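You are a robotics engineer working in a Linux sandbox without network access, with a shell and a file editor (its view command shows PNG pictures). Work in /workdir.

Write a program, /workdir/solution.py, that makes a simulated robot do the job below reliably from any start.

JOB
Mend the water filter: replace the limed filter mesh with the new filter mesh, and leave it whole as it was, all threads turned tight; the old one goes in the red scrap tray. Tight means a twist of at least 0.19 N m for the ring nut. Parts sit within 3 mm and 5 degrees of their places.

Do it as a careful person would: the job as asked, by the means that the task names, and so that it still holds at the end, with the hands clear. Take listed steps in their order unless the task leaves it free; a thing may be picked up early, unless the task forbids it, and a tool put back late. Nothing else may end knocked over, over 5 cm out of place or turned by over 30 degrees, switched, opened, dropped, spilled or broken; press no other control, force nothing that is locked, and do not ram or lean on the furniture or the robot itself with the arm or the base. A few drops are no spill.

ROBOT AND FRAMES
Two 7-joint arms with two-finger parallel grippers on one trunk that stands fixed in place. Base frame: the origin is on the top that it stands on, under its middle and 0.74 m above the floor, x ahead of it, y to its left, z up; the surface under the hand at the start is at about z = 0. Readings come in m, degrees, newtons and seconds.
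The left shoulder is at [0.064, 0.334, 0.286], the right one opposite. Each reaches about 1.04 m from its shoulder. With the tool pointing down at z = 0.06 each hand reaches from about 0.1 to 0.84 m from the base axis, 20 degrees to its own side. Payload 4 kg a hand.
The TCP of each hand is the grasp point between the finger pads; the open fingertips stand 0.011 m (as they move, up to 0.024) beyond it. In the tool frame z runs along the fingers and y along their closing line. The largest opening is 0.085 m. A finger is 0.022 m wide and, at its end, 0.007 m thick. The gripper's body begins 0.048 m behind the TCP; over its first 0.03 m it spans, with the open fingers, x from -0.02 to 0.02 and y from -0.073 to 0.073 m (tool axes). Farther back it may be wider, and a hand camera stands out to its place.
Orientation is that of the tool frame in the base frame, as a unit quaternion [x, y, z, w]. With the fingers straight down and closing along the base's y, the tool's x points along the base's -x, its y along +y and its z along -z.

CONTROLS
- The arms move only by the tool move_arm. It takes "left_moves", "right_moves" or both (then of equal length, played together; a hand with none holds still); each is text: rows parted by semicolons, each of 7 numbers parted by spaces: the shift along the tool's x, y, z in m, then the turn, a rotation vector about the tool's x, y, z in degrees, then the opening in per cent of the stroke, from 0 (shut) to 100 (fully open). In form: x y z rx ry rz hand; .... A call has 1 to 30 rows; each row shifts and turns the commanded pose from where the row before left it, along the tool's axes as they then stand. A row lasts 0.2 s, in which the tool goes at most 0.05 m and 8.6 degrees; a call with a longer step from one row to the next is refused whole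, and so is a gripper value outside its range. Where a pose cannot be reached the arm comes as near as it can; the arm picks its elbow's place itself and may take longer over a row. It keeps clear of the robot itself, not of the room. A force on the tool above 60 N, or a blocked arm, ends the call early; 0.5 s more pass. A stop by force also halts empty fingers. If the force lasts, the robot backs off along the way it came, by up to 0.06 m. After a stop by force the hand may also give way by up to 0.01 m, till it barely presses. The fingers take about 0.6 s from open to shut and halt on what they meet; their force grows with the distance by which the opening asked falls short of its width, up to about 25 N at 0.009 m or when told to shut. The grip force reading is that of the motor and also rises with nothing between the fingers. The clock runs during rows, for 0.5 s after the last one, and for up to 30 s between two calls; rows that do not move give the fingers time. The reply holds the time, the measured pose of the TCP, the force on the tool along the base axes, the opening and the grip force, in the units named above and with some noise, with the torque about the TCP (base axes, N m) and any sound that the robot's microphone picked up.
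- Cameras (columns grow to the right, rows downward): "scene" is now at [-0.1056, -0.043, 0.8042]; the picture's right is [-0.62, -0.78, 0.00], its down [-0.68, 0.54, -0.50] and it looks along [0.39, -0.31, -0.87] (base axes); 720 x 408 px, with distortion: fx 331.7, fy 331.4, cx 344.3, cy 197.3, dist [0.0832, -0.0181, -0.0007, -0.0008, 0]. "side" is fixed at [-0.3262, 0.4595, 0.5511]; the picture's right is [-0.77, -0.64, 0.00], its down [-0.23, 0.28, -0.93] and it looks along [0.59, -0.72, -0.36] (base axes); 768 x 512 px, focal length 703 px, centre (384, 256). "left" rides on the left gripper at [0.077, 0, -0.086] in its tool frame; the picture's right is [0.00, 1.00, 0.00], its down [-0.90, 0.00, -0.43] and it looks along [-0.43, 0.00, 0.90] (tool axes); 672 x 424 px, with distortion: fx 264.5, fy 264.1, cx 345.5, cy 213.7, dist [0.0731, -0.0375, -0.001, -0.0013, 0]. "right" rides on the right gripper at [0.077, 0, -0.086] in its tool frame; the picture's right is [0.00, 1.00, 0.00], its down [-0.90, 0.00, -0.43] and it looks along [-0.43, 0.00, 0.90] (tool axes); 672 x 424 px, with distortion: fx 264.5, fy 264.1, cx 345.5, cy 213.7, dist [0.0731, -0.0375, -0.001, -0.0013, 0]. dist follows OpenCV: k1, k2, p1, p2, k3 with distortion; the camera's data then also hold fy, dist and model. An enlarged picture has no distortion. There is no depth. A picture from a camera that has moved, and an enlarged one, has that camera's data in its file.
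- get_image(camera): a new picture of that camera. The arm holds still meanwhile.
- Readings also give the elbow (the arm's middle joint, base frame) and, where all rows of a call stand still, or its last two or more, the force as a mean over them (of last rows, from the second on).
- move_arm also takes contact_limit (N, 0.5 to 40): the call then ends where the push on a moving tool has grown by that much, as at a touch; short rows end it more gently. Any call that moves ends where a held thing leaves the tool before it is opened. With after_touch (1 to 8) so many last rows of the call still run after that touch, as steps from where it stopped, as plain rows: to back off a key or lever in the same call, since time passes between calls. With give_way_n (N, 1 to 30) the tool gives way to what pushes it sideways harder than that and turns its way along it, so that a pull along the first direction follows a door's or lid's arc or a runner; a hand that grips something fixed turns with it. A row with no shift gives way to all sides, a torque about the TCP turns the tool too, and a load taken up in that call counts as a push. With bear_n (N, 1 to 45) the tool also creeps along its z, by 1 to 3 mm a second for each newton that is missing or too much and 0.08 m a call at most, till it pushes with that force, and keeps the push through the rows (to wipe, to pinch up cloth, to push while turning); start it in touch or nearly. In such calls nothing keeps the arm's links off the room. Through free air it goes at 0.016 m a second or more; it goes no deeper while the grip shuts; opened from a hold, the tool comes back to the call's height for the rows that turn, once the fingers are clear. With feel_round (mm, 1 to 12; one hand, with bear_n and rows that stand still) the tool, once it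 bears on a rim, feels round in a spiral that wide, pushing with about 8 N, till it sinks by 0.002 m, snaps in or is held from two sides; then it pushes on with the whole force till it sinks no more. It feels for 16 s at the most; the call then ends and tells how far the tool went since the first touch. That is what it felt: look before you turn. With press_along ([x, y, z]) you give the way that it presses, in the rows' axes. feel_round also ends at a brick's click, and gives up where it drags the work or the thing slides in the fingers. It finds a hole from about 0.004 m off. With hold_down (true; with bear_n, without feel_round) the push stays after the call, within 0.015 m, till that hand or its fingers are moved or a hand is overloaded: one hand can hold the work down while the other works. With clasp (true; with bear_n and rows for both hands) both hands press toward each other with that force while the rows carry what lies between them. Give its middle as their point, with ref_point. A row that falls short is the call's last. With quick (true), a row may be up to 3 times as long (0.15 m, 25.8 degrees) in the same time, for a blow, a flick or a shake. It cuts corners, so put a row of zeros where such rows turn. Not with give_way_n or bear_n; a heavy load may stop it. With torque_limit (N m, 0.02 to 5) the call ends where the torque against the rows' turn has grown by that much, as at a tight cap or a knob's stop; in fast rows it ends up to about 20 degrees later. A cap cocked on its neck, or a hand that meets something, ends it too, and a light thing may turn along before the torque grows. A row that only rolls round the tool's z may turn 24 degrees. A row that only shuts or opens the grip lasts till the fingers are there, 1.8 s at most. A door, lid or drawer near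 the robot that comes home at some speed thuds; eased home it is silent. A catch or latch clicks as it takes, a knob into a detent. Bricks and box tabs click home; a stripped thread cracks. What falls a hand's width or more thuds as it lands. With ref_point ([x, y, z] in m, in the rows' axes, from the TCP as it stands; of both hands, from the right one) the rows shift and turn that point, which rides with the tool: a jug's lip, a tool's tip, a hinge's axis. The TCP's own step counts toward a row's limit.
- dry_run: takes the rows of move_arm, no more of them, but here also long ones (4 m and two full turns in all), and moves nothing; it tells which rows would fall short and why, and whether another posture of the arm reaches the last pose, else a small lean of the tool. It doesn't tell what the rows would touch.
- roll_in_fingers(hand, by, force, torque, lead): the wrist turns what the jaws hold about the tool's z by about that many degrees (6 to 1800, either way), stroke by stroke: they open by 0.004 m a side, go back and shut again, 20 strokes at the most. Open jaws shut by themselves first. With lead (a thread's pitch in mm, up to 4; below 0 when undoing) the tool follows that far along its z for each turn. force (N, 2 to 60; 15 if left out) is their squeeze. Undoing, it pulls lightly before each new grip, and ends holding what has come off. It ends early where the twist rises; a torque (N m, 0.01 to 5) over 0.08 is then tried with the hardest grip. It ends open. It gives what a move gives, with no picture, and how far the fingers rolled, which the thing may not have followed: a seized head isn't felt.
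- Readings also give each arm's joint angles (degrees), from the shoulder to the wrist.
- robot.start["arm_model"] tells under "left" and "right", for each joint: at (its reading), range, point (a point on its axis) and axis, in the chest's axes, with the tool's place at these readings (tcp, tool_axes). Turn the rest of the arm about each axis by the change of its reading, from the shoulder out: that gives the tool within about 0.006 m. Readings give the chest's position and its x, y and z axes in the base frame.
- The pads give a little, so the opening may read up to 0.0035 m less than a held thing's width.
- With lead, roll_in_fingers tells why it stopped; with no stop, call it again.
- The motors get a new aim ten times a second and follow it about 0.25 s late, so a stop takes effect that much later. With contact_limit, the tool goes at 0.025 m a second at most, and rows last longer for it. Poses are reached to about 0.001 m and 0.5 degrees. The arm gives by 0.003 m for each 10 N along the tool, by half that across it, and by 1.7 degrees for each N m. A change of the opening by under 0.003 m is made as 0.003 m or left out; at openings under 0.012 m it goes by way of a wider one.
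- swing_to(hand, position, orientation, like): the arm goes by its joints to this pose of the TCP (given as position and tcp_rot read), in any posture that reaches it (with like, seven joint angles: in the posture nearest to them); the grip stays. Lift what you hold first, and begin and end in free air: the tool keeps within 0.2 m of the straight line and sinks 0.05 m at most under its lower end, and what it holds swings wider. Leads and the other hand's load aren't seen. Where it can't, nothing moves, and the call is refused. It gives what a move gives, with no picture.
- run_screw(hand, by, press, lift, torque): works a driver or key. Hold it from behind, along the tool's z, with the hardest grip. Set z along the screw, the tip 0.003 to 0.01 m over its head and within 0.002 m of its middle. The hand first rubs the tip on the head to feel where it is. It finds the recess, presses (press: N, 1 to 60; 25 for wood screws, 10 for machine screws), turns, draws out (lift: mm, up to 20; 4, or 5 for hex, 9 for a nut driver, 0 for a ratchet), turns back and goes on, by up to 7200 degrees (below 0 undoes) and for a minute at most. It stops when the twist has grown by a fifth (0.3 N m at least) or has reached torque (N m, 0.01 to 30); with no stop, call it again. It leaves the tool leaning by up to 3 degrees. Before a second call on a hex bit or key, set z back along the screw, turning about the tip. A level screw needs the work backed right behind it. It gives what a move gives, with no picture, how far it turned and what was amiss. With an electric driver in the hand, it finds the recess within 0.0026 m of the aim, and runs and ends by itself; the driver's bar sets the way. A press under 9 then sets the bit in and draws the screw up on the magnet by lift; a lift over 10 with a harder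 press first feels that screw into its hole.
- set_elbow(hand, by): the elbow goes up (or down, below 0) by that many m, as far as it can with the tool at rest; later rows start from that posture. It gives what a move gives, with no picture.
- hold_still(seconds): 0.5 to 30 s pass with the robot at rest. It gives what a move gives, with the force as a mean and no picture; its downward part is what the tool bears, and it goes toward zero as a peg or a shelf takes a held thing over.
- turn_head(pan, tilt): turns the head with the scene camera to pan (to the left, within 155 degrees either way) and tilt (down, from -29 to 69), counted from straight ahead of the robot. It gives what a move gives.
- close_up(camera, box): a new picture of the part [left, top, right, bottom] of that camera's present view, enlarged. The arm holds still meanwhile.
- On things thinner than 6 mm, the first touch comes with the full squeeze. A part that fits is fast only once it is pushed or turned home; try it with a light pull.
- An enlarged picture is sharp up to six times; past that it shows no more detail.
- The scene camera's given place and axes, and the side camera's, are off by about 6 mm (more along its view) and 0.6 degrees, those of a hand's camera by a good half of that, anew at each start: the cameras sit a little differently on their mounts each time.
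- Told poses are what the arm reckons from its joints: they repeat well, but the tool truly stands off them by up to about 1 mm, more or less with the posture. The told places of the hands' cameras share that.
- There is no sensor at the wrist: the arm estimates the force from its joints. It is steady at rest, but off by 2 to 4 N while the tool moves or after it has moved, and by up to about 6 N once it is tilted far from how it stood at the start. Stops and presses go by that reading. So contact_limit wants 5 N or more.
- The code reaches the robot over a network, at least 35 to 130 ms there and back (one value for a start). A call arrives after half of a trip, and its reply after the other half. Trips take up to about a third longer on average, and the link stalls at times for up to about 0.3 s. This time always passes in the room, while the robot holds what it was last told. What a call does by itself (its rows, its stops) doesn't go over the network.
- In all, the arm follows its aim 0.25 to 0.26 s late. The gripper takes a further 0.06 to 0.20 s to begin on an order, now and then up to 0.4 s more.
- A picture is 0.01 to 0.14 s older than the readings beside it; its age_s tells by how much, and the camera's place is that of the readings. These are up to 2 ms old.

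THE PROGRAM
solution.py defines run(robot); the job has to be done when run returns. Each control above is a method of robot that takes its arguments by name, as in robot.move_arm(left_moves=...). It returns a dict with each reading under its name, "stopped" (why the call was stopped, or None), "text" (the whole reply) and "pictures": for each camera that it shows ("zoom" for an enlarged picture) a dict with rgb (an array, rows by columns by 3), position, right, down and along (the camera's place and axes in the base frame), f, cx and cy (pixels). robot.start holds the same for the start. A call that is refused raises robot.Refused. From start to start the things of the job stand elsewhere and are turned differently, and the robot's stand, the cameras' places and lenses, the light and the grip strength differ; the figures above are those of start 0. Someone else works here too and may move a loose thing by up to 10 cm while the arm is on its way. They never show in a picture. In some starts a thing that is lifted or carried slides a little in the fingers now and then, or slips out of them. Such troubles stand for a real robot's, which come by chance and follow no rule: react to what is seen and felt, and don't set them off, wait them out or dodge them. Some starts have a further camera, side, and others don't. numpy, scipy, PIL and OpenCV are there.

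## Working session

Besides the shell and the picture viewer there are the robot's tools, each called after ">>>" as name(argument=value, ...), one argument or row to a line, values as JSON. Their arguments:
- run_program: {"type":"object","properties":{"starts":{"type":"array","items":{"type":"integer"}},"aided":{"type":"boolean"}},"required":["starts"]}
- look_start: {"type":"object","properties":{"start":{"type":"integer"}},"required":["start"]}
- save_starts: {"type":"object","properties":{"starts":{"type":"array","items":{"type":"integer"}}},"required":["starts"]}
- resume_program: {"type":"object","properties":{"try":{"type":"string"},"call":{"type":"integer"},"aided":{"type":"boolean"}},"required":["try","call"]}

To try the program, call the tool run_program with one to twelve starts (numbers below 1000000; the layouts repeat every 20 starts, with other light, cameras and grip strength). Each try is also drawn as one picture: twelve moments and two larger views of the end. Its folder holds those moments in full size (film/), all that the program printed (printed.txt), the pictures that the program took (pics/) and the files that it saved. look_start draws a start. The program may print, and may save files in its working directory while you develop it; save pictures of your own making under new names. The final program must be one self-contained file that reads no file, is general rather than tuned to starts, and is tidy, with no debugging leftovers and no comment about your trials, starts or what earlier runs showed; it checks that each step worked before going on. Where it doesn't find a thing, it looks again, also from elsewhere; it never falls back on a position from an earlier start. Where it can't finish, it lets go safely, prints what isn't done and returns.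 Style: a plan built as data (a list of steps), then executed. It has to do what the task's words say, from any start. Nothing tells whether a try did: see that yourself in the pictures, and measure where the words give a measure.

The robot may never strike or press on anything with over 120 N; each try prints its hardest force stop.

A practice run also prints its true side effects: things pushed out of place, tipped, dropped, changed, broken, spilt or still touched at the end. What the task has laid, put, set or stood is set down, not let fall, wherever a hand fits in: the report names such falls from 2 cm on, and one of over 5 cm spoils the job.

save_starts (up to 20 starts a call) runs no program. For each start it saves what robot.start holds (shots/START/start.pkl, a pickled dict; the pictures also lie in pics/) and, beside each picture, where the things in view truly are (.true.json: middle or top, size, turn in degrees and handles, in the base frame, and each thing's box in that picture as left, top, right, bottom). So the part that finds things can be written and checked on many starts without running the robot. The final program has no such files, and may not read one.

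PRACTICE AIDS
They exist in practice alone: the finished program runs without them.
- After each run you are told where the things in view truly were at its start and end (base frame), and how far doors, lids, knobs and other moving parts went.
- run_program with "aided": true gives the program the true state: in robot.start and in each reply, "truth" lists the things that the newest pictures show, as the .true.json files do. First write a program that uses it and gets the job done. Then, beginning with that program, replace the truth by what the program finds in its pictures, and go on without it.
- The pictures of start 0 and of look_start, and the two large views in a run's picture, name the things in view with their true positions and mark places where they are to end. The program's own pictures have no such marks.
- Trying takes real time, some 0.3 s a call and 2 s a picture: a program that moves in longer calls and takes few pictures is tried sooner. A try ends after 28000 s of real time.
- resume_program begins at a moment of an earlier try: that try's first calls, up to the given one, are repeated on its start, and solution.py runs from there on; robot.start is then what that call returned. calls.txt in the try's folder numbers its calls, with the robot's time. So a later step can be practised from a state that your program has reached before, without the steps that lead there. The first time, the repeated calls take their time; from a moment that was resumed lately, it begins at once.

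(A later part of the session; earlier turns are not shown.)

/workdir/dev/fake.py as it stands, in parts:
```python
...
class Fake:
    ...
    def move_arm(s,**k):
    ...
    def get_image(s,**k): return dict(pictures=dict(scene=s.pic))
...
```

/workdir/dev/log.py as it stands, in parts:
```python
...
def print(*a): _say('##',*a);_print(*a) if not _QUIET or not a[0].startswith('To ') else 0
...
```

View /workdir/runs/028_start100/film.png

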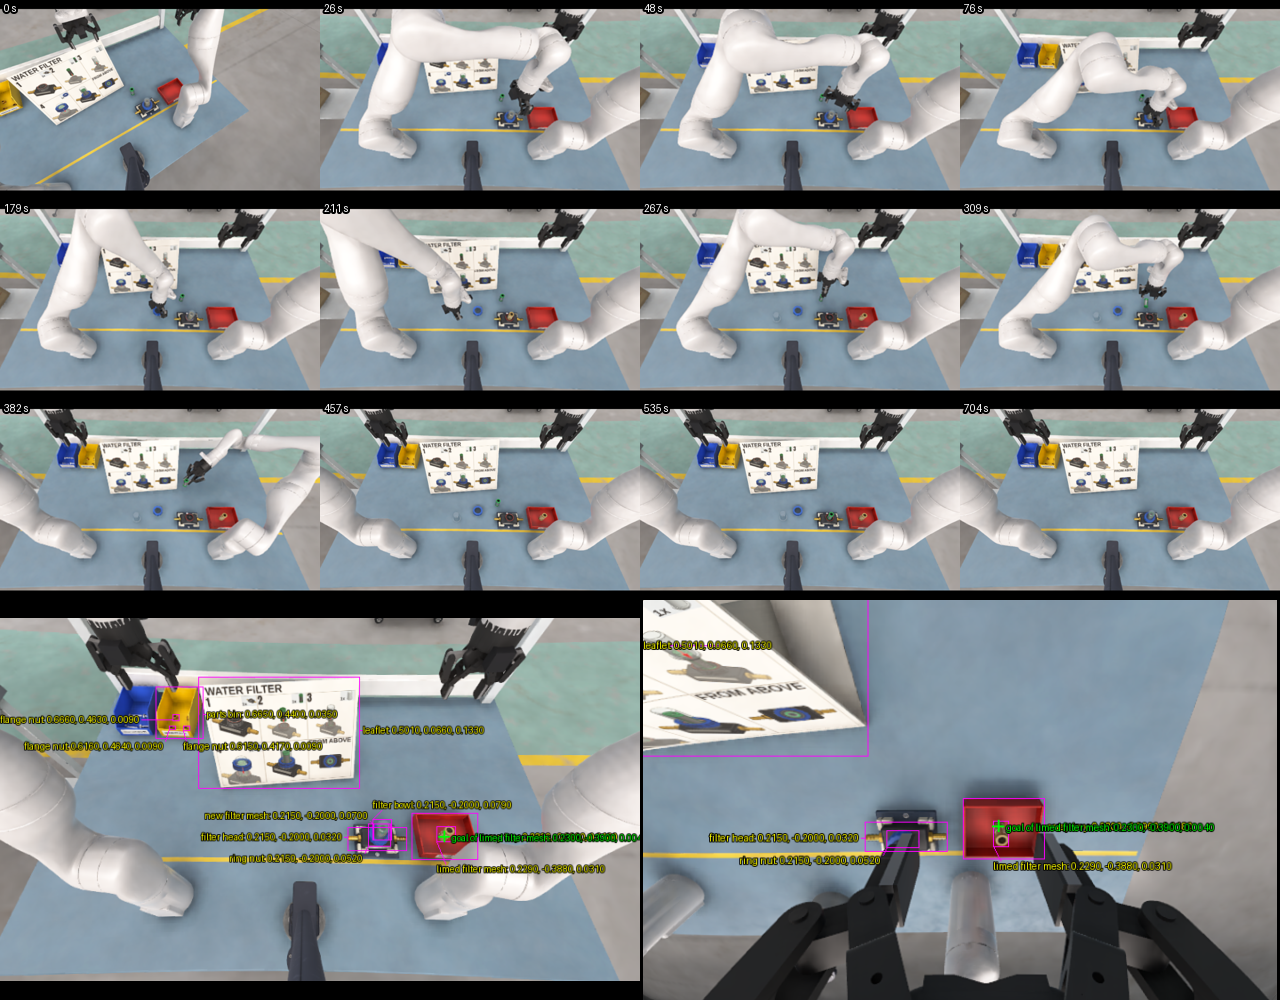

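```bash
cd /workdir && cp solution.py solution_final.py && md5sum solution.py && cat > solution.py <<'EOF'
def run(robot):
    print(robot.start["stopped"])
    print(robot.start["text"][:1500])
EOF
```

```text
47c248cff7e1b01089fc903d8c70d5bc  solution.py
```

>>> resume_program(
  try="028_start104",
  call=176,
)

```text
start 104: the program ran to its end; ended at 471 s after 0 calls; force stops 0; side effects: none; picture: runs/029_start104/film.png
truly, at the start (base frame, m): new filter mesh middle [0.095, -0.095, 0.027], turned -156.0 degrees; filter bowl middle [0.165, -0.2, 0.079], turned -90.0 degrees; ring nut middle [0.165, -0.2, 0.052], turned -90.0 degrees; limed filter mesh middle [0.165, -0.2, 0.07], turned -90.0 degrees; red scrap tray top [0.18, -0.39, 0.004], turned -90.0 degrees; leaflet middle [0.51, 0.026, 0.133], turned -101.0 degrees; scrap tray middle [0.18, -0.39, 0.018], turned -90.0 degrees; filter head middle [0.165, -0.2, 0.032], turned -90.0 degrees
truly, at the end (base frame, m): new filter mesh middle [0.165, -0.2, 0.07], turned -39.0 degrees; filter bowl middle [0.165, -0.2, 0.079], turned -89.0 degrees; ring nut middle [0.165, -0.2, 0.052], turned -164.0 degrees; limed filter mesh middle [0.185, -0.388, 0.031], turned -149.0 degrees; red scrap tray top [0.18, -0.39, 0.004], turned -90.0 degrees; filter head middle [0.165, -0.2, 0.032], turned -89.0 degrees; scrap tray middle [0.18, -0.39, 0.018], turned -90.0 degrees; leaflet middle [0.51, 0.026, 0.133], turned -101.0 degrees
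the twist at the wrist rose to the torque asked for
t: 471.3
left_position: [0.1641, -0.1994, 0.0691]
left_tcp_rot: [0.26, 0.965, -0.001, 0.009]
left_wrist_force: [0.7, 1.7, 1.2]
left_mean force: [0.54, 1.75, 0.98]
left_moment: [-0.12, 0.01, 0.16]
left_gripper_width: 0.0721
left_gripper_force: 0.2
left_joint angles: [58.5, 51.6, -38.0, 84.5, 36.6, 56.1, 103.6]
left_elbow: [0.2369, 0.0539, 0.5501]
right_position: [0.4195, -0.33, 0.3593]
right_tcp_rot: [1.0, 0.0, 0.0, 0.0]
right_wrist_force: [0.6, -1.8, -0.4]
right_mean force: [0.71, -1.72, -0.45]
right_moment: [0.37, 0.04, -0.1]
right_gripper_width: 0.0853
right_gripper_force: 0.1
right_joint angles: [-29.0, 8.6, -33.9, 89.1, 4.7, 83.7, -5.1]
right_elbow: [0.109, -0.364, 0.7019]
chest position: [-0.0001, 0.0001, 0.2858]
chest axes: [[1.0, 0.0, 0.0], [0.0, 1.0, 0.0], [0.0, 0.0, 1.0]]
head pan, tilt: [0.1, 59.9]
fingers rolled: 108.0
strokes: 3
stopped: the twist at the wrist rose to the torque asked for
```

>>> resume_program(
  try="028_start108",
  call=214,
)

```text
start 108: the program ran to its end; ended at 510 s after 0 calls; force stops 0; side effects: none; picture: runs/030_start108/film.png
truly, at the start (base frame, m): new filter mesh middle [0.056, 0.108, 0.027], turned 95.0 degrees; filter bowl middle [0.165, -0.1, 0.079], turned -90.0 degrees; ring nut middle [0.165, -0.1, 0.052], turned -90.0 degrees; limed filter mesh middle [0.165, -0.1, 0.07], turned -90.0 degrees; red scrap tray top [0.18, -0.29, 0.004], turned -90.0 degrees; leaflet middle [0.477, 0.083, 0.133], turned -72.0 degrees; scrap tray middle [0.18, -0.29, 0.018], turned -90.0 degrees
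truly, at the end (base frame, m): new filter mesh middle [0.165, -0.1, 0.07], turned 43.0 degrees; filter bowl middle [0.165, -0.1, 0.079], turned -90.0 degrees; ring nut middle [0.165, -0.1, 0.052], turned -179.0 degrees; limed filter mesh middle [0.176, -0.295, 0.031], turned -125.0 degrees; red scrap tray top [0.18, -0.29, 0.004], turned -90.0 degrees; filter head middle [0.165, -0.1, 0.032], turned -90.0 degrees; scrap tray middle [0.18, -0.29, 0.018], turned -90.0 degrees; leaflet middle [0.477, 0.083, 0.133], turned -72.0 degrees; parts bin middle [0.615, 0.54, 0.035], turned -91.0 degrees
the twist at the wrist rose to the torque asked for
t: 509.6
left_position: [0.4199, 0.3301, 0.3602]
left_tcp_rot: [1.0, 0.0, 0.001, 0.0]
left_wrist_force: [0.5, 0.7, -0.6]
left_mean force: [0.56, 0.64, -0.64]
left_moment: [-0.25, -0.05, -0.03]
left_gripper_width: 0.0853
left_gripper_force: 0.0
left_joint angles: [30.2, 6.5, 34.9, 90.8, -3.7, 83.8, 4.9]
left_elbow: [0.107, 0.3101, 0.7039]
right_position: [0.1646, -0.0994, 0.0673]
right_tcp_rot: [0.841, -0.542, 0.003, 0.001]
right_wrist_force: [-0.3, -0.7, 0.2]
right_mean force: [-0.3, -0.66, 0.32]
right_moment: [-0.02, -0.11, -0.06]
right_gripper_width: 0.0715
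right_gripper_force: 0.0
right_joint angles: [86.9, 23.1, 27.2, 140.9, -29.1, 20.9, -99.7]
right_elbow: [0.075, -0.163, 0.672]
chest position: [-0.0, -0.0001, 0.2859]
chest axes: [[1.0, 0.0, 0.0], [0.0, 1.0, 0.0], [0.0, 0.0, 1.0]]
head pan, tilt: [-0.1, 59.9]
fingers rolled: 122.0
strokes: 3
stopped: the twist at the wrist rose to the torque asked for
```

```bash
cd /workdir && cp solution_final.py solution.py && md5sum solution.py
```

```text
47c248cff7e1b01089fc903d8c70d5bc  solution.py
```

```bash
cd /workdir && cat > dev/twist.py <<'EOF'
import numpy as np
def run(robot):
    s = robot.start
    side = min(("left", "right"), key=lambda k: s[k + "_position"][2])
    def move(rows):
        return robot.move_arm(**{side + "_moves": "; ".join(rows)})
    def nut():
        r = robot.get_image(camera=side)
        return [(t.get("middle"), t.get("turn", t.get("turned"))) if "middle" in t else t for t in r.get("truth", []) if "ring nut" in str(t)[:60]]
    def mz():
        return np.mean([robot.hold_still(seconds=1)[side + "_moment"][2] for _ in range(2)])
    print("open, at rest", mz(), nut())
    move(["0 0 0 0 0 -3 85"] * 2 + ["0 0 0 0 0 0 85"])
    print("open, after turning back", mz())
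    move(["0 0 0 0 0 3 85"] * 2 + ["0 0 0 0 0 0 85"])
    base = mz()
    print("open, after turning on", base)
    r = move(["0 0 0 0 0 0 0"] * 6)
    print("shut", round(mz() - base, 3), r[side + "_gripper_width"], nut())
    for k in range(1, 15):
        r = move(["0 0 0 0 0 2 0"] * 2 + ["0 0 0 0 0 0 0"])
        print(4 * k, "twist", round(mz() - base, 3), r["stopped"], nut())
EOF
cp dev/twist.py solution.py; grep -n "truth" dev/log.py | head
```

```text
3:# ---- dev: logging against the truth (the truth is not used for control)
15:    for t in r.get('truth') or []:
28:        _LOG.append(dict(n=_N[0],pic=pic,tool={x.side:(x.position,x.axes,x.width) for x in j.arms},hold=j.hold and (j.hold.part.name,j.hold.inside.foot,j.hold.inside.axis,j.hold.bias),truth=r.get('truth'),tag=_TAG[0],cam=a['camera'],mount={x.side:e.mount.copy() for x,e in j.eyes.items()},
```

>>> resume_program(
  try="028_start104",
  call=176,
  aided=true,
)

```text
start 104: the program ran to its end; ended at 552 s after 69 calls; force stops 0; side effects: wj wf nut is still touched; picture: runs/031_start104/film.png
truly, at the start (base frame, m): new filter mesh middle [0.095, -0.095, 0.027], turned -156.0 degrees; filter bowl middle [0.165, -0.2, 0.079], turned -90.0 degrees; ring nut middle [0.165, -0.2, 0.052], turned -90.0 degrees; limed filter mesh middle [0.165, -0.2, 0.07], turned -90.0 degrees; red scrap tray top [0.18, -0.39, 0.004], turned -90.0 degrees; leaflet middle [0.51, 0.026, 0.133], turned -101.0 degrees; scrap tray middle [0.18, -0.39, 0.018], turned -90.0 degrees; filter head middle [0.165, -0.2, 0.032], turned -90.0 degrees
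truly, at the end (base frame, m): new filter mesh middle [0.165, -0.2, 0.07], turned -40.0 degrees; filter bowl middle [0.165, -0.2, 0.079], turned -91.0 degrees; ring nut middle [0.165, -0.2, 0.052], turned -167.0 degrees; limed filter mesh middle [0.185, -0.388, 0.031], turned -149.0 degrees; red scrap tray top [0.18, -0.39, 0.004], turned -90.0 degrees; filter head middle [0.165, -0.2, 0.032], turned -91.0 degrees; scrap tray middle [0.18, -0.39, 0.018], turned -90.0 degrees; leaflet middle [0.51, 0.026, 0.133], turned -101.0 degrees
tilt': 0, 'foot_top_z': [0.043, 0.06]}]
open, after turning back -0.095
open, after turning on -0.15
shut 0.01 0.0581 [{'name': 'ring nut', 'centre': [0.165, -0.2, 0.052], 'size': [0.058, 0.058, 0.017], 'yaw': -164.0, 'tilt': 0, 'foot_top_z': [0.043, 0.06]}]
4 twist 0.535 None [{'name': 'ring nut', 'centre': [0.165, -0.2, 0.052], 'size': [0.058, 0.058, 0.017], 'yaw': -167.0, 'tilt': 0, 'foot_top_z': [0.043, 0.06]}]
8 twist 0.57 None [{'name': 'ring nut', 'centre': [0.165, -0.2, 0.052], 'size': [0.058, 0.058, 0.017], 'yaw': -167.0, 'tilt': 0, 'foot_top_z': [0.043, 0.06]}]
12 twist 0.69 None [{'name': 'ring nut', 'centre': [0.165, -0.2, 0.052], 'size': [0.058, 0.058, 0.017], 'yaw': -167.0, 'tilt': 0, 'foot_top_z': [0.043, 0.06]}]
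16 twist 0.48 None [{'name': 'ring nut', 'centre': [0.165, -0.2, 0.052], 'size': [0.058, 0.058, 0.017], 'yaw': -167.0, 'tilt': 0, 'foot_top_z': [0.043, 0.06]}]
20 twist 0.49 None [{'name': 'ring nut', 'centre': [0.165, -0.2, 0.052], 'size': [0.058, 0.058, 0.017], 'yaw': -167.0, 'tilt': 0, 'foot_top_z': [0.043, 0.06]}]
24 twist 0.775 None [{'name': 'ring nut', 'centre': [0.165, -0.2, 0.052], 'size': [0.058, 0.058, 0.017], 'yaw': -167.0, 'tilt': 0, 'foot_top_z': [0.043, 0.06]}]
28 twist 0.39 None [{'name': 'ring nut', 'centre': [0.165, -0.2, 0.052], 'size': [0.058, 0.058, 0.017], 'yaw': -167.0, 'tilt': 0, 'foot_top_z': [0.043, 0.06]}]
32 twist 0.64 None [{'name': 'ring nut', 'centre': [0.165, -0.2, 0.052], 'size': [0.058, 0.058, 0.017], 'yaw': -167.0, 'tilt': 0, 'foot_top_z': [0.043, 0.06]}]
36 twist 0.47 None [{'name': 'ring nut', 'centre': [0.165, -0.2, 0.052], 'size': [0.058, 0.058, 0.017], 'yaw': -167.0, 'tilt': 0, 'foot_top_z': [0.043, 0.06]}]
40 twist 0.41 None [{'name': 'ring nut', 'centre': [0.165, -0.2, 0.052], 'size': [0.058, 0.058, 0.017], 'yaw': -167.0, 'tilt': 0, 'foot_top_z': [0.043, 0.06]}]
44 twist 0.68 None [{'name': 'ring nut', 'centre': [0.165, -0.2, 0.052], 'size': [0.058, 0.058, 0.017], 'yaw': -167.0, 'tilt': 0, 'foot_top_z': [0.043, 0.06]}]
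48 twist 0.645 None [{'name': 'ring nut', 'centre': [0.165, -0.2, 0.052], 'size': [0.058, 0.058, 0.017], 'yaw': -167.0, 'tilt': 0, 'foot_top_z': [0.043, 0.06]}]
52 twist 0.6 None [{'name': 'ring nut', 'centre': [0.165, -0.2, 0.052], 'size': [0.058, 0.058, 0.017], 'yaw': -167.0, 'tilt': 0, 'foot_top_z': [0.043, 0.06]}]
56 twist 0.565 None [{'name': 'ring nut', 'centre': [0.165, -0.2, 0.052], 'size': [0.058, 0.058, 0.017], 'yaw': -167.0, 'tilt': 0, 'foot_top_z': [0.043, 0.06]}]
```

```bash
cd /workdir && cp solution_final.py solution.py && md5sum solution.py; cat runs/031_start104/printed.txt | cut -c1-300
```

```text
47c248cff7e1b01089fc903d8c70d5bc  solution.py
open, at rest 0.165 [{'name': 'ring nut', 'centre': [0.165, -0.2, 0.052], 'size': [0.058, 0.058, 0.017], 'yaw': -164.0, 'tilt': 0, 'foot_top_z': [0.043, 0.06]}]
open, after turning back -0.095
open, after turning on -0.15
shut 0.01 0.0581 [{'name': 'ring nut', 'centre': [0.165, -0.2, 0.052], 'size': [0.058, 0.058, 0.017], 'yaw': -164.0, 'tilt': 0, 'foot_top_z': [0.043, 0.06]}]
4 twist 0.535 None [{'name': 'ring nut', 'centre': [0.165, -0.2, 0.052], 'size': [0.058, 0.058, 0.017], 'yaw': -167.0, 'tilt': 0, 'foot_top_z': [0.043, 0.06]}]
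8 twist 0.57 None [{'name': 'ring nut', 'centre': [0.165, -0.2, 0.052], 'size': [0.058, 0.058, 0.017], 'yaw': -167.0, 'tilt': 0, 'foot_top_z': [0.043, 0.06]}]
12 twist 0.69 None [{'name': 'ring nut', 'centre': [0.165, -0.2, 0.052], 'size': [0.058, 0.058, 0.017], 'yaw': -167.0, 'tilt': 0, 'foot_top_z': [0.043, 0.06]}]
16 twist 0.48 None [{'name': 'ring nut', 'centre': [0.165, -0.2, 0.052], 'size': [0.058, 0.058, 0.017], 'yaw': -167.0, 'tilt': 0, 'foot_top_z': [0.043, 0.06]}]
20 twist 0.49 None [{'name': 'ring nut', 'centre': [0.165, -0.2, 0.052], 'size': [0.058, 0.058, 0.017], 'yaw': -167.0, 'tilt': 0, 'foot_top_z': [0.043, 0.06]}]
24 twist 0.775 None [{'name': 'ring nut', 'centre': [0.165, -0.2, 0.052], 'size': [0.058, 0.058, 0.017], 'yaw': -167.0, 'tilt': 0, 'foot_top_z': [0.043, 0.06]}]
28 twist 0.39 None [{'name': 'ring nut', 'centre': [0.165, -0.2, 0.052], 'size': [0.058, 0.058, 0.017], 'yaw': -167.0, 'tilt': 0, 'foot_top_z': [0.043, 0.06]}]
32 twist 0.64 None [{'name': 'ring nut', 'centre': [0.165, -0.2, 0.052], 'size': [0.058, 0.058, 0.017], 'yaw': -167.0, 'tilt': 0, 'foot_top_z': [0.043, 0.06]}]
36 twist 0.47 None [{'name': 'ring nut', 'centre': [0.165, -0.2, 0.052], 'size': [0.058, 0.058, 0.017], 'yaw': -167.0, 'tilt': 0, 'foot_top_z': [0.043, 0.06]}]
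40 twist 0.41 None [{'name': 'ring nut', 'centre': [0.165, -0.2, 0.052], 'size': [0.058, 0.058, 0.017], 'yaw': -167.0, 'tilt': 0, 'foot_top_z': [0.043, 0.06]}]
44 twist 0.68 None [{'name': 'ring nut', 'centre': [0.165, -0.2, 0.052], 'size': [0.058, 0.058, 0.017], 'yaw': -167.0, 'tilt': 0, 'foot_top_z': [0.043, 0.06]}]
48 twist 0.645 None [{'name': 'ring nut', 'centre': [0.165, -0.2, 0.052], 'size': [0.058, 0.058, 0.017], 'yaw': -167.0, 'tilt': 0, 'foot_top_z': [0.043, 0.06]}]
52 twist 0.6 None [{'name': 'ring nut', 'centre': [0.165, -0.2, 0.052], 'size': [0.058, 0.058, 0.017], 'yaw': -167.0, 'tilt': 0, 'foot_top_z': [0.043, 0.06]}]
56 twist 0.565 None [{'name': 'ring nut', 'centre': [0.165, -0.2, 0.052], 'size': [0.058, 0.058, 0.017], 'yaw': -167.0, 'tilt': 0, 'foot_top_z': [0.043, 0.06]}]
```

```bash
cd /workdir && cat > dev/twist2.py <<'EOF'
import numpy as np
def run(robot):
    s = robot.start
    side = min(("left", "right"), key=lambda k: s[k + "_position"][2])
    def move(rows):
        return robot.move_arm(**{side + "_moves": "; ".join(rows)})
    def nut():
        r = robot.get_image(camera=side)
        return [(t["name"], t["yaw"]) for t in r.get("truth", []) if t["name"] in ("ring nut", "filter head")]
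    print("before", nut())
    for short in (0.0, 0.001, 0.002, 0.003, 0.004, 0.005, 0.007, 0.009, 0.05):
        g = max(100 * (0.058 - short) / 0.085, 0)
        r = move([f"0 0 0 0 0 0 {g:.2f}"] * 6)
        force = r[side + "_gripper_force"]
        m = [move([f"0 0 0 0 0 -2 {g:.2f}", f"0 0 0 0 0 0 {g:.2f}"])[side + "_moment"][2] for _ in range(6)]
        print("grip", force, "moments", m, "mean", round(float(np.mean(m[2:])), 2), nut())
        move(["0 0 0 0 0 0 90"] * 4)
        move(["0 0 0 0 0 6 90"] * 2)
EOF
cp dev/twist2.py solution.py
```

```text
(no output)
```

>>> resume_program(
  try="028_start104",
  call=176,
  aided=true,
)

```text
start 104: the program ran to its end; ended at 570 s after 91 calls; force stops 0; side effects: none; picture: runs/032_start104/film.png
truly, at the start (base frame, m): new filter mesh middle [0.095, -0.095, 0.027], turned -156.0 degrees; filter bowl middle [0.165, -0.2, 0.079], turned -90.0 degrees; ring nut middle [0.165, -0.2, 0.052], turned -90.0 degrees; limed filter mesh middle [0.165, -0.2, 0.07], turned -90.0 degrees; red scrap tray top [0.18, -0.39, 0.004], turned -90.0 degrees; leaflet middle [0.51, 0.026, 0.133], turned -101.0 degrees; scrap tray middle [0.18, -0.39, 0.018], turned -90.0 degrees; filter head middle [0.165, -0.2, 0.032], turned -90.0 degrees
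truly, at the end (base frame, m): new filter mesh middle [0.165, -0.199, 0.07], turned -39.0 degrees; filter bowl middle [0.165, -0.2, 0.079], turned -90.0 degrees; ring nut middle [0.165, -0.2, 0.052], turned -117.0 degrees; limed filter mesh middle [0.185, -0.388, 0.031], turned -149.0 degrees; red scrap tray top [0.18, -0.39, 0.004], turned -90.0 degrees; filter head middle [0.165, -0.2, 0.032], turned -90.0 degrees; scrap tray middle [0.18, -0.39, 0.018], turned -90.0 degrees; leaflet middle [0.51, 0.026, 0.133], turned -101.0 degrees
before [('ring nut', -164.0), ('filter head', -89.0)]
grip 0.0 moments [0.03, -0.08, -0.08, 0.02, 0.06, 0.07] mean 0.02 [('ring nut', -164.0), ('filter head', -90.0)]
grip 1.1 moments [0.01, 0.2, -0.06, -0.06, -0.07, -0.07] mean -0.07 [('ring nut', -164.0), ('filter head', -89.0)]
grip 3.9 moments [-0.12, -0.15, -0.16, -0.23, -0.21, -0.04] mean -0.16 [('ring nut', -164.0), ('filter head', -89.0)]
grip 6.0 moments [-0.13, -0.25, -0.21, -0.23, -0.27, -0.16] mean -0.22 [('ring nut', -164.0), ('filter head', -89.0)]
grip 8.6 moments [-0.3, -0.12, -0.19, -0.38, -0.29, -0.39] mean -0.31 [('ring nut', -164.0), ('filter head', -89.0)]
grip 10.5 moments [-0.43, -0.26, -0.42, -0.35, -0.23, -0.12] mean -0.28 [('ring nut', -153.0), ('filter head', -89.0)]
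grip 17.0 moments [-0.28, -0.29, -0.23, -0.18, -0.17, -0.08] mean -0.17 [('ring nut', -141.0), ('filter head', -89.0)]
grip 21.4 moments [-0.16, -0.01, 0.02, -0.14, -0.15, -0.01] mean -0.07 [('ring nut', -129.0), ('filter head', -90.0)]
grip 21.9 moments [-0.03, -0.04, 0.05, 0.01, -0.04, -0.05] mean -0.01 [('ring nut', -117.0), ('filter head', -90.0)]
```

```bash
cd /workdir && cp solution_final.py solution.py && md5sum solution.py
```

```text
47c248cff7e1b01089fc903d8c70d5bc  solution.py
```

>>> run_program(
  starts=[110,111,112,113,114,115,116,117,118,119],
)

```text
start 110: the program ran to its end; ended at 534 s after 203 calls; force stops 0; side effects: none; picture: runs/033_start110/film.png
truly, at the start (base frame, m): new filter mesh middle [0.881, 0.177, 0.027], turned -64.0 degrees; filter bowl middle [0.35, 0.085, 0.079], turned 180.0 degrees; ring nut middle [0.35, 0.085, 0.052], turned 180.0 degrees; limed filter mesh middle [0.35, 0.085, 0.07], turned 180.0 degrees; red scrap tray top [0.16, 0.07, 0.004], turned -180.0 degrees; filter head middle [0.35, 0.085, 0.032], turned 180.0 degrees; leaflet middle [0.595, -0.253, 0.133], turned -164.0 degrees; scrap tray middle [0.16, 0.07, 0.018], turned -180.0 degrees
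truly, at the end (base frame, m): new filter mesh middle [0.35, 0.085, 0.07], turned 8.0 degrees; filter bowl middle [0.35, 0.085, 0.079], turned -180.0 degrees; ring nut middle [0.35, 0.085, 0.052], turned 60.0 degrees; limed filter mesh middle [0.159, 0.071, 0.031], turned 180.0 degrees; red scrap tray top [0.16, 0.07, 0.004], turned 180.0 degrees; leaflet middle [0.595, -0.253, 0.133], turned -164.0 degrees; filter head middle [0.35, 0.085, 0.032], turned -179.0 degrees
To fit the new mesh: the new filter mesh is not quite where it was thought to be; going on from there.
The filter is mended.

start 111: the program ran to its end; ended at 470 s after 177 calls; force stops 0; side effects: none; picture: runs/033_start111/film.png
truly, at the start (base frame, m): new filter mesh middle [0.151, 0.099, 0.027], turned -46.0 degrees; filter bowl middle [0.215, -0.2, 0.079], turned -90.0 degrees; ring nut middle [0.215, -0.2, 0.052], turned -90.0 degrees; limed filter mesh middle [0.215, -0.2, 0.07], turned -90.0 degrees; red scrap tray top [0.23, -0.39, 0.004], turned -90.0 degrees; leaflet middle [0.598, -0.012, 0.133], turned -105.0 degrees; scrap tray middle [0.23, -0.39, 0.018], turned -90.0 degrees
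truly, at the end (base frame, m): new filter mesh middle [0.215, -0.2, 0.07], turned -45.0 degrees; filter bowl middle [0.215, -0.2, 0.079], turned -89.0 degrees; ring nut middle [0.215, -0.2, 0.052], turned 150.0 degrees; limed filter mesh middle [0.228, -0.39, 0.031], turned -89.0 degrees; red scrap tray top [0.23, -0.39, 0.004], turned -90.0 degrees; scrap tray middle [0.23, -0.39, 0.018], turned -90.0 degrees; filter head middle [0.215, -0.2, 0.032], turned -90.0 degrees; flange nut middle [0.615, 0.417, 0.009], turned -93.0 degrees; flange nut middle [0.616, 0.464, 0.009], turned -87.0 degrees; parts bin middle [0.665, 0.44, 0.035], turned -91.0 degrees
The filter is mended.

start 112: the program ran to its end; ended at 473 s after 175 calls; force stops 0; side effects: none; picture: runs/033_start112/film.png
truly, at the start (base frame, m): new filter mesh middle [0.166, 0.184, 0.027], turned -121.0 degrees; filter bowl middle [0.165, -0.1, 0.079], turned -90.0 degrees; ring nut middle [0.165, -0.1, 0.052], turned -90.0 degrees; limed filter mesh middle [0.165, -0.1, 0.07], turned -90.0 degrees; red scrap tray top [0.18, -0.29, 0.004], turned -90.0 degrees; leaflet middle [0.429, 0.118, 0.133], turned -71.0 degrees; scrap tray middle [0.18, -0.29, 0.018], turned -90.0 degrees
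truly, at the end (base frame, m): new filter mesh middle [0.165, -0.1, 0.07], turned -136.0 degrees; filter bowl middle [0.165, -0.1, 0.079], turned -73.0 degrees; ring nut middle [0.165, -0.1, 0.052], turned 149.0 degrees; limed filter mesh middle [0.177, -0.287, 0.031], turned -45.0 degrees; red scrap tray top [0.18, -0.29, 0.004], turned -90.0 degrees; leaflet middle [0.429, 0.118, 0.133], turned -71.0 degrees; scrap tray middle [0.18, -0.29, 0.018], turned -90.0 degrees; parts bin middle [0.615, 0.54, 0.035], turned -91.0 degrees
The filter is mended.

start 113: the program ran to its end; ended at 494 s after 186 calls; force stops 0; side effects: none; picture: runs/033_start113/film.png
truly, at the start (base frame, m): new filter mesh middle [0.086, 0.085, 0.027], turned 84.0 degrees; filter bowl middle [0.215, -0.1, 0.079], turned -90.0 degrees; ring nut middle [0.215, -0.1, 0.052], turned -90.0 degrees; limed filter mesh middle [0.215, -0.1, 0.07], turned -90.0 degrees; red scrap tray top [0.23, -0.29, 0.004], turned -90.0 degrees; leaflet middle [0.614, 0.087, 0.133], turned -97.0 degrees; scrap tray middle [0.23, -0.29, 0.018], turned -90.0 degrees; filter head middle [0.215, -0.1, 0.032], turned -90.0 degrees
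truly, at the end (base frame, m): new filter mesh middle [0.215, -0.1, 0.07], turned -168.0 degrees; filter bowl middle [0.215, -0.1, 0.079], turned -88.0 degrees; ring nut middle [0.215, -0.1, 0.052], turned 150.0 degrees; limed filter mesh middle [0.224, -0.285, 0.031], turned -45.0 degrees; red scrap tray top [0.23, -0.29, 0.004], turned -90.0 degrees; scrap tray middle [0.23, -0.29, 0.018], turned -90.0 degrees; leaflet middle [0.614, 0.087, 0.133], turned -97.0 degrees
To fit the bowl: the filter bowl was not where it should be; going on from there.
The filter is mended.

start 114: the program ran to its end; ended at 454 s after 175 calls; force stops 0; side effects: none; picture: runs/033_start114/film.png
truly, at the start (base frame, m): new filter mesh middle [0.15, 0.066, 0.027], turned -50.0 degrees; filter bowl middle [0.215, -0.05, 0.079], turned -90.0 degrees; ring nut middle [0.215, -0.05, 0.052], turned -90.0 degrees; limed filter mesh middle [0.215, -0.05, 0.07], turned -90.0 degrees; red scrap tray top [0.23, -0.24, 0.004], turned -90.0 degrees; leaflet middle [0.499, 0.198, 0.133], turned -86.0 degrees; scrap tray middle [0.23, -0.24, 0.018], turned -90.0 degrees; filter head middle [0.215, -0.05, 0.032], turned -90.0 degrees
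truly, at the end (base frame, m): new filter mesh middle [0.215, -0.05, 0.07], turned -27.0 degrees; filter bowl middle [0.215, -0.05, 0.079], turned -59.0 degrees; ring nut middle [0.215, -0.05, 0.052], turned 151.0 degrees; limed filter mesh middle [0.225, -0.237, 0.031], turned -45.0 degrees; red scrap tray top [0.23, -0.24, 0.004], turned -90.0 degrees; leaflet middle [0.499, 0.198, 0.133], turned -86.0 degrees; scrap tray middle [0.23, -0.24, 0.018], turned -90.0 degrees
To put the limed mesh in the scrap tray: the scrap tray is not quite where it was thought to be; going on from there.
To fit the new mesh: the new filter mesh is not quite where it was thought to be; going on from there.
The filter is mended.

start 115: the program ran to its end; ended at 758 s after 329 calls; force stops 0; side effects: none; picture: runs/033_start115/film.png
truly, at the start (base frame, m): new filter mesh middle [0.188, 0.024, 0.027], turned 109.0 degrees; filter bowl middle [0.165, -0.2, 0.079], turned -90.0 degrees; ring nut middle [0.165, -0.2, 0.052], turned -90.0 degrees; limed filter mesh middle [0.165, -0.2, 0.07], turned -90.0 degrees; red scrap tray top [0.18, -0.39, 0.004], turned -90.0 degrees; leaflet middle [0.467, 0.115, 0.133], turned -74.0 degrees; scrap tray middle [0.18, -0.39, 0.018], turned -90.0 degrees; filter head middle [0.165, -0.2, 0.032], turned -90.0 degrees
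truly, at the end (base frame, m): new filter mesh middle [0.165, -0.2, 0.07], turned -54.0 degrees; filter bowl middle [0.165, -0.2, 0.079], turned -89.0 degrees; ring nut middle [0.165, -0.2, 0.052], turned 151.0 degrees; limed filter mesh middle [0.189, -0.393, 0.031], turned -144.0 degrees; red scrap tray top [0.18, -0.39, 0.004], turned -90.0 degrees; leaflet middle [0.467, 0.115, 0.133], turned -74.0 degrees; flange nut middle [0.565, 0.465, 0.009], turned -87.0 degrees; parts bin middle [0.615, 0.44, 0.035], turned -91.0 degrees; flange nut middle [0.615, 0.464, 0.009], turned -93.0 degrees; scrap tray middle [0.18, -0.39, 0.018], turned -90.0 degrees; hex bolt middle [0.568, 0.549, 0.01], turned -83.0 degrees; filter head middle [0.165, -0.2, 0.032], turned -90.0 degrees
To fit the new mesh: the new filter mesh is not quite where it was thought to be; going on from there.
To fit the new mesh: the new filter mesh slipped out of the fingers; going on from there.
To fit the new mesh: the new filter mesh slipped out of the fingers; going on from there.
To fit the new mesh: the new filter mesh slipped out of the fingers; going on from there.
The filter is mended.

start 116: the program ran to its end; ended at 453 s after 170 calls; force stops 0; side effects: none; picture: runs/033_start116/film.png
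truly, at the start (base frame, m): new filter mesh middle [0.225, 0.023, 0.027], turned 154.0 degrees; filter bowl middle [0.165, -0.1, 0.079], turned -90.0 degrees; ring nut middle [0.165, -0.1, 0.052], turned -90.0 degrees; limed filter mesh middle [0.165, -0.1, 0.07], turned -90.0 degrees; red scrap tray top [0.18, -0.29, 0.004], turned -90.0 degrees; leaflet middle [0.479, 0.066, 0.133], turned -75.0 degrees; scrap tray middle [0.18, -0.29, 0.018], turned -90.0 degrees
truly, at the end (base frame, m): new filter mesh middle [0.165, -0.099, 0.07], turned 167.0 degrees; filter bowl middle [0.165, -0.1, 0.079], turned -91.0 degrees; ring nut middle [0.165, -0.1, 0.052], turned -138.0 degrees; limed filter mesh middle [0.173, -0.284, 0.031], turned -45.0 degrees; red scrap tray top [0.18, -0.29, 0.004], turned -90.0 degrees; leaflet middle [0.479, 0.066, 0.133], turned -75.0 degrees; scrap tray middle [0.18, -0.29, 0.018], turned -90.0 degrees; parts bin middle [0.615, 0.54, 0.035], turned -91.0 degrees; flange nut middle [0.565, 0.565, 0.009], turned -87.0 degrees
To fit the new mesh: the new filter mesh is not quite where it was thought to be; going on from there.
The filter is mended.

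start 117: the program ran to its end; ended at 474 s after 181 calls; force stops 0; side effects: none; picture: runs/033_start117/film.png
truly, at the start (base frame, m): new filter mesh middle [0.308, 0.248, 0.027], turned -3.0 degrees; filter bowl middle [0.215, -0.05, 0.079], turned -90.0 degrees; ring nut middle [0.215, -0.05, 0.052], turned -90.0 degrees; limed filter mesh middle [0.215, -0.05, 0.07], turned -90.0 degrees; red scrap tray top [0.23, -0.24, 0.004], turned -90.0 degrees; leaflet middle [0.658, 0.209, 0.133], turned -96.0 degrees; filter head middle [0.215, -0.05, 0.032], turned -90.0 degrees; scrap tray middle [0.23, -0.24, 0.018], turned -90.0 degrees
truly, at the end (base frame, m): new filter mesh middle [0.215, -0.05, 0.07], turned -56.0 degrees; filter bowl middle [0.215, -0.05, 0.079], turned -90.0 degrees; ring nut middle [0.215, -0.05, 0.052], turned 152.0 degrees; limed filter mesh middle [0.228, -0.231, 0.031], turned -45.0 degrees; red scrap tray top [0.23, -0.24, 0.004], turned -90.0 degrees; leaflet middle [0.658, 0.209, 0.133], turned -96.0 degrees; scrap tray middle [0.23, -0.24, 0.018], turned -90.0 degrees
To fit the new mesh: the new filter mesh is not quite where it was thought to be; going on from there.
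To fit the bowl: the filter bowl is not quite where it was thought to be; going on from there.
The filter is mended.

start 118: the program ran to its end; ended at 505 s after 196 calls; force stops 0; side effects: none; picture: runs/033_start118/film.png
truly, at the start (base frame, m): new filter mesh middle [0.061, 0.242, 0.027], turned 145.0 degrees; filter bowl middle [0.215, -0.05, 0.079], turned -90.0 degrees; ring nut middle [0.215, -0.05, 0.052], turned -90.0 degrees; limed filter mesh middle [0.215, -0.05, 0.07], turned -90.0 degrees; red scrap tray top [0.23, -0.24, 0.004], turned -90.0 degrees; leaflet middle [0.502, 0.194, 0.133], turned -98.0 degrees; scrap tray middle [0.23, -0.24, 0.018], turned -90.0 degrees; filter head middle [0.215, -0.05, 0.032], turned -90.0 degrees
truly, at the end (base frame, m): new filter mesh middle [0.215, -0.05, 0.07], turned -179.0 degrees; filter bowl middle [0.215, -0.05, 0.079], turned -88.0 degrees; ring nut middle [0.215, -0.05, 0.052], turned 151.0 degrees; limed filter mesh middle [0.225, -0.24, 0.031], turned -45.0 degrees; red scrap tray top [0.23, -0.24, 0.004], turned -90.0 degrees; leaflet middle [0.502, 0.194, 0.133], turned -98.0 degrees; scrap tray middle [0.23, -0.24, 0.018], turned -90.0 degrees
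The filter is mended.

start 119: the program ran to its end; ended at 493 s after 198 calls; force stops 0; side effects: none; picture: runs/033_start119/film.png
truly, at the start (base frame, m): new filter mesh middle [0.063, 0.236, 0.027], turned -167.0 degrees; filter bowl middle [0.215, -0.15, 0.079], turned -90.0 degrees; ring nut middle [0.215, -0.15, 0.052], turned -90.0 degrees; limed filter mesh middle [0.215, -0.15, 0.07], turned -90.0 degrees; red scrap tray top [0.23, -0.34, 0.004], turned -90.0 degrees; leaflet middle [0.534, 0.1, 0.133], turned -76.0 degrees; scrap tray middle [0.23, -0.34, 0.018], turned -90.0 degrees; filter head middle [0.215, -0.15, 0.032], turned -90.0 degrees
truly, at the end (base frame, m): new filter mesh middle [0.215, -0.15, 0.07], turned -164.0 degrees; filter bowl middle [0.215, -0.15, 0.079], turned -89.0 degrees; ring nut middle [0.215, -0.15, 0.052], turned 150.0 degrees; limed filter mesh middle [0.228, -0.334, 0.031], turned -45.0 degrees; red scrap tray top [0.23, -0.34, 0.004], turned -90.0 degrees; leaflet middle [0.534, 0.1, 0.133], turned -76.0 degrees; scrap tray middle [0.23, -0.34, 0.018], turned -90.0 degrees; filter head middle [0.215, -0.15, 0.032], turned -90.0 degrees
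To fit the new mesh: the new filter mesh is not quite where it was thought to be; going on from there.
The filter is mended.
```

```bash
cd /workdir && cmp solution.py runs/033_start115/solution.py && cmp solution.py runs/028_start100/solution.py && echo same && grep -c slipped runs/028_start1*/printed.txt runs/033_start1*/printed.txt | grep -v ":0" ; grep -n -E "^(import|from) |print\(" solution.py
```

```text
same
runs/028_start100/printed.txt:4
runs/028_start108/printed.txt:1
runs/033_start115/printed.txt:3
7:from contextlib import suppress
8:from dataclasses import dataclass, replace
9:from itertools import islice, product, repeat
11:import cv2
12:import numpy as np
13:from scipy import ndimage, optimize
14:from scipy.spatial.transform import Rotation
1748:            print(f"To {text}: {setback}; going on from there.")
1759:            print(f"Stopped: {trouble}. Not done: {'; '.join(rest[0] for rest in PLAN[number:])}.")
1761:    print("The filter is mended.")
```

View /workdir/runs/033_start115/film.png

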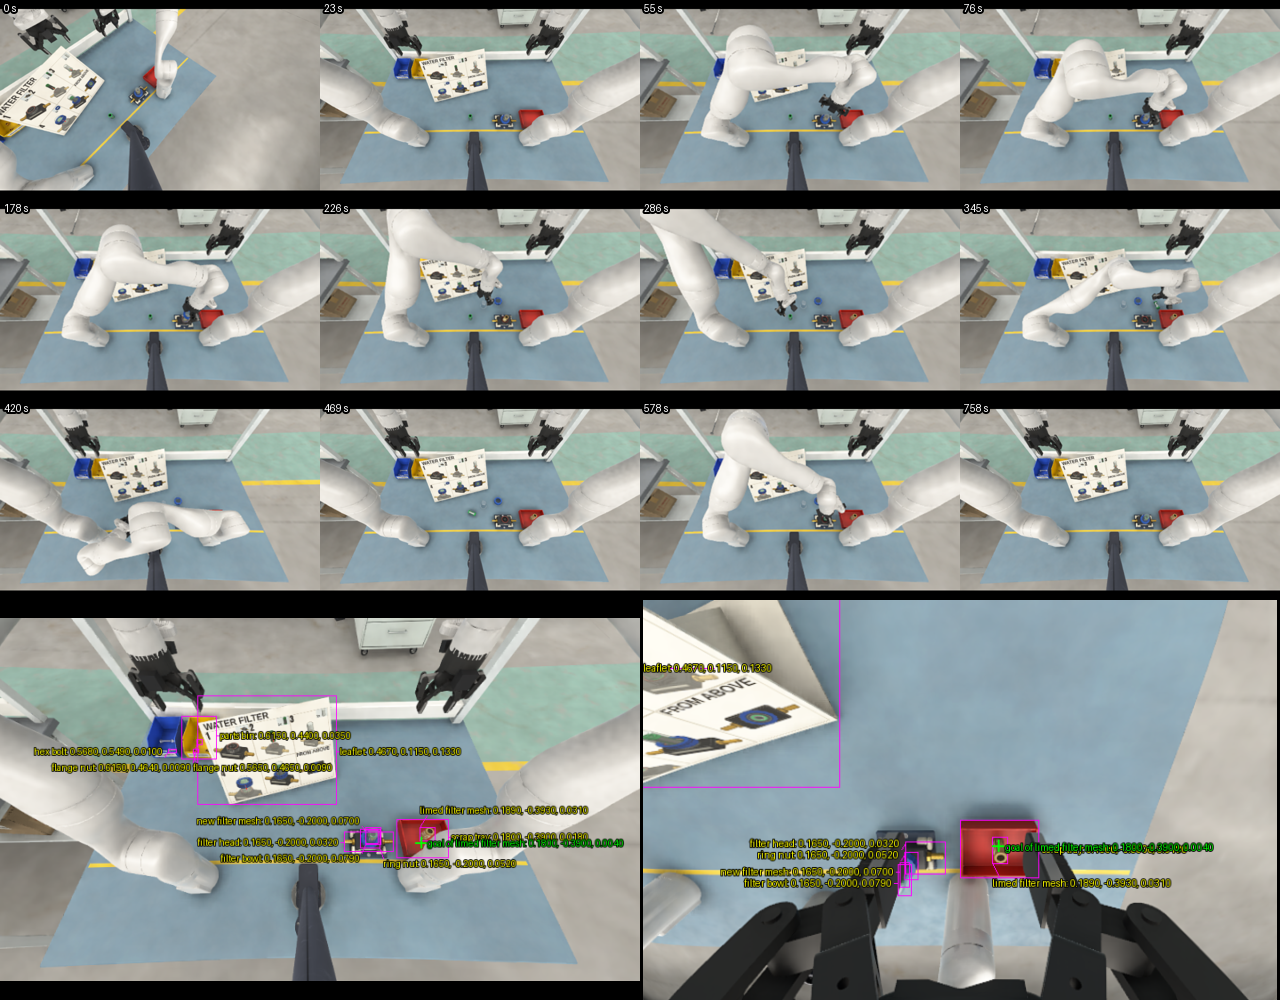

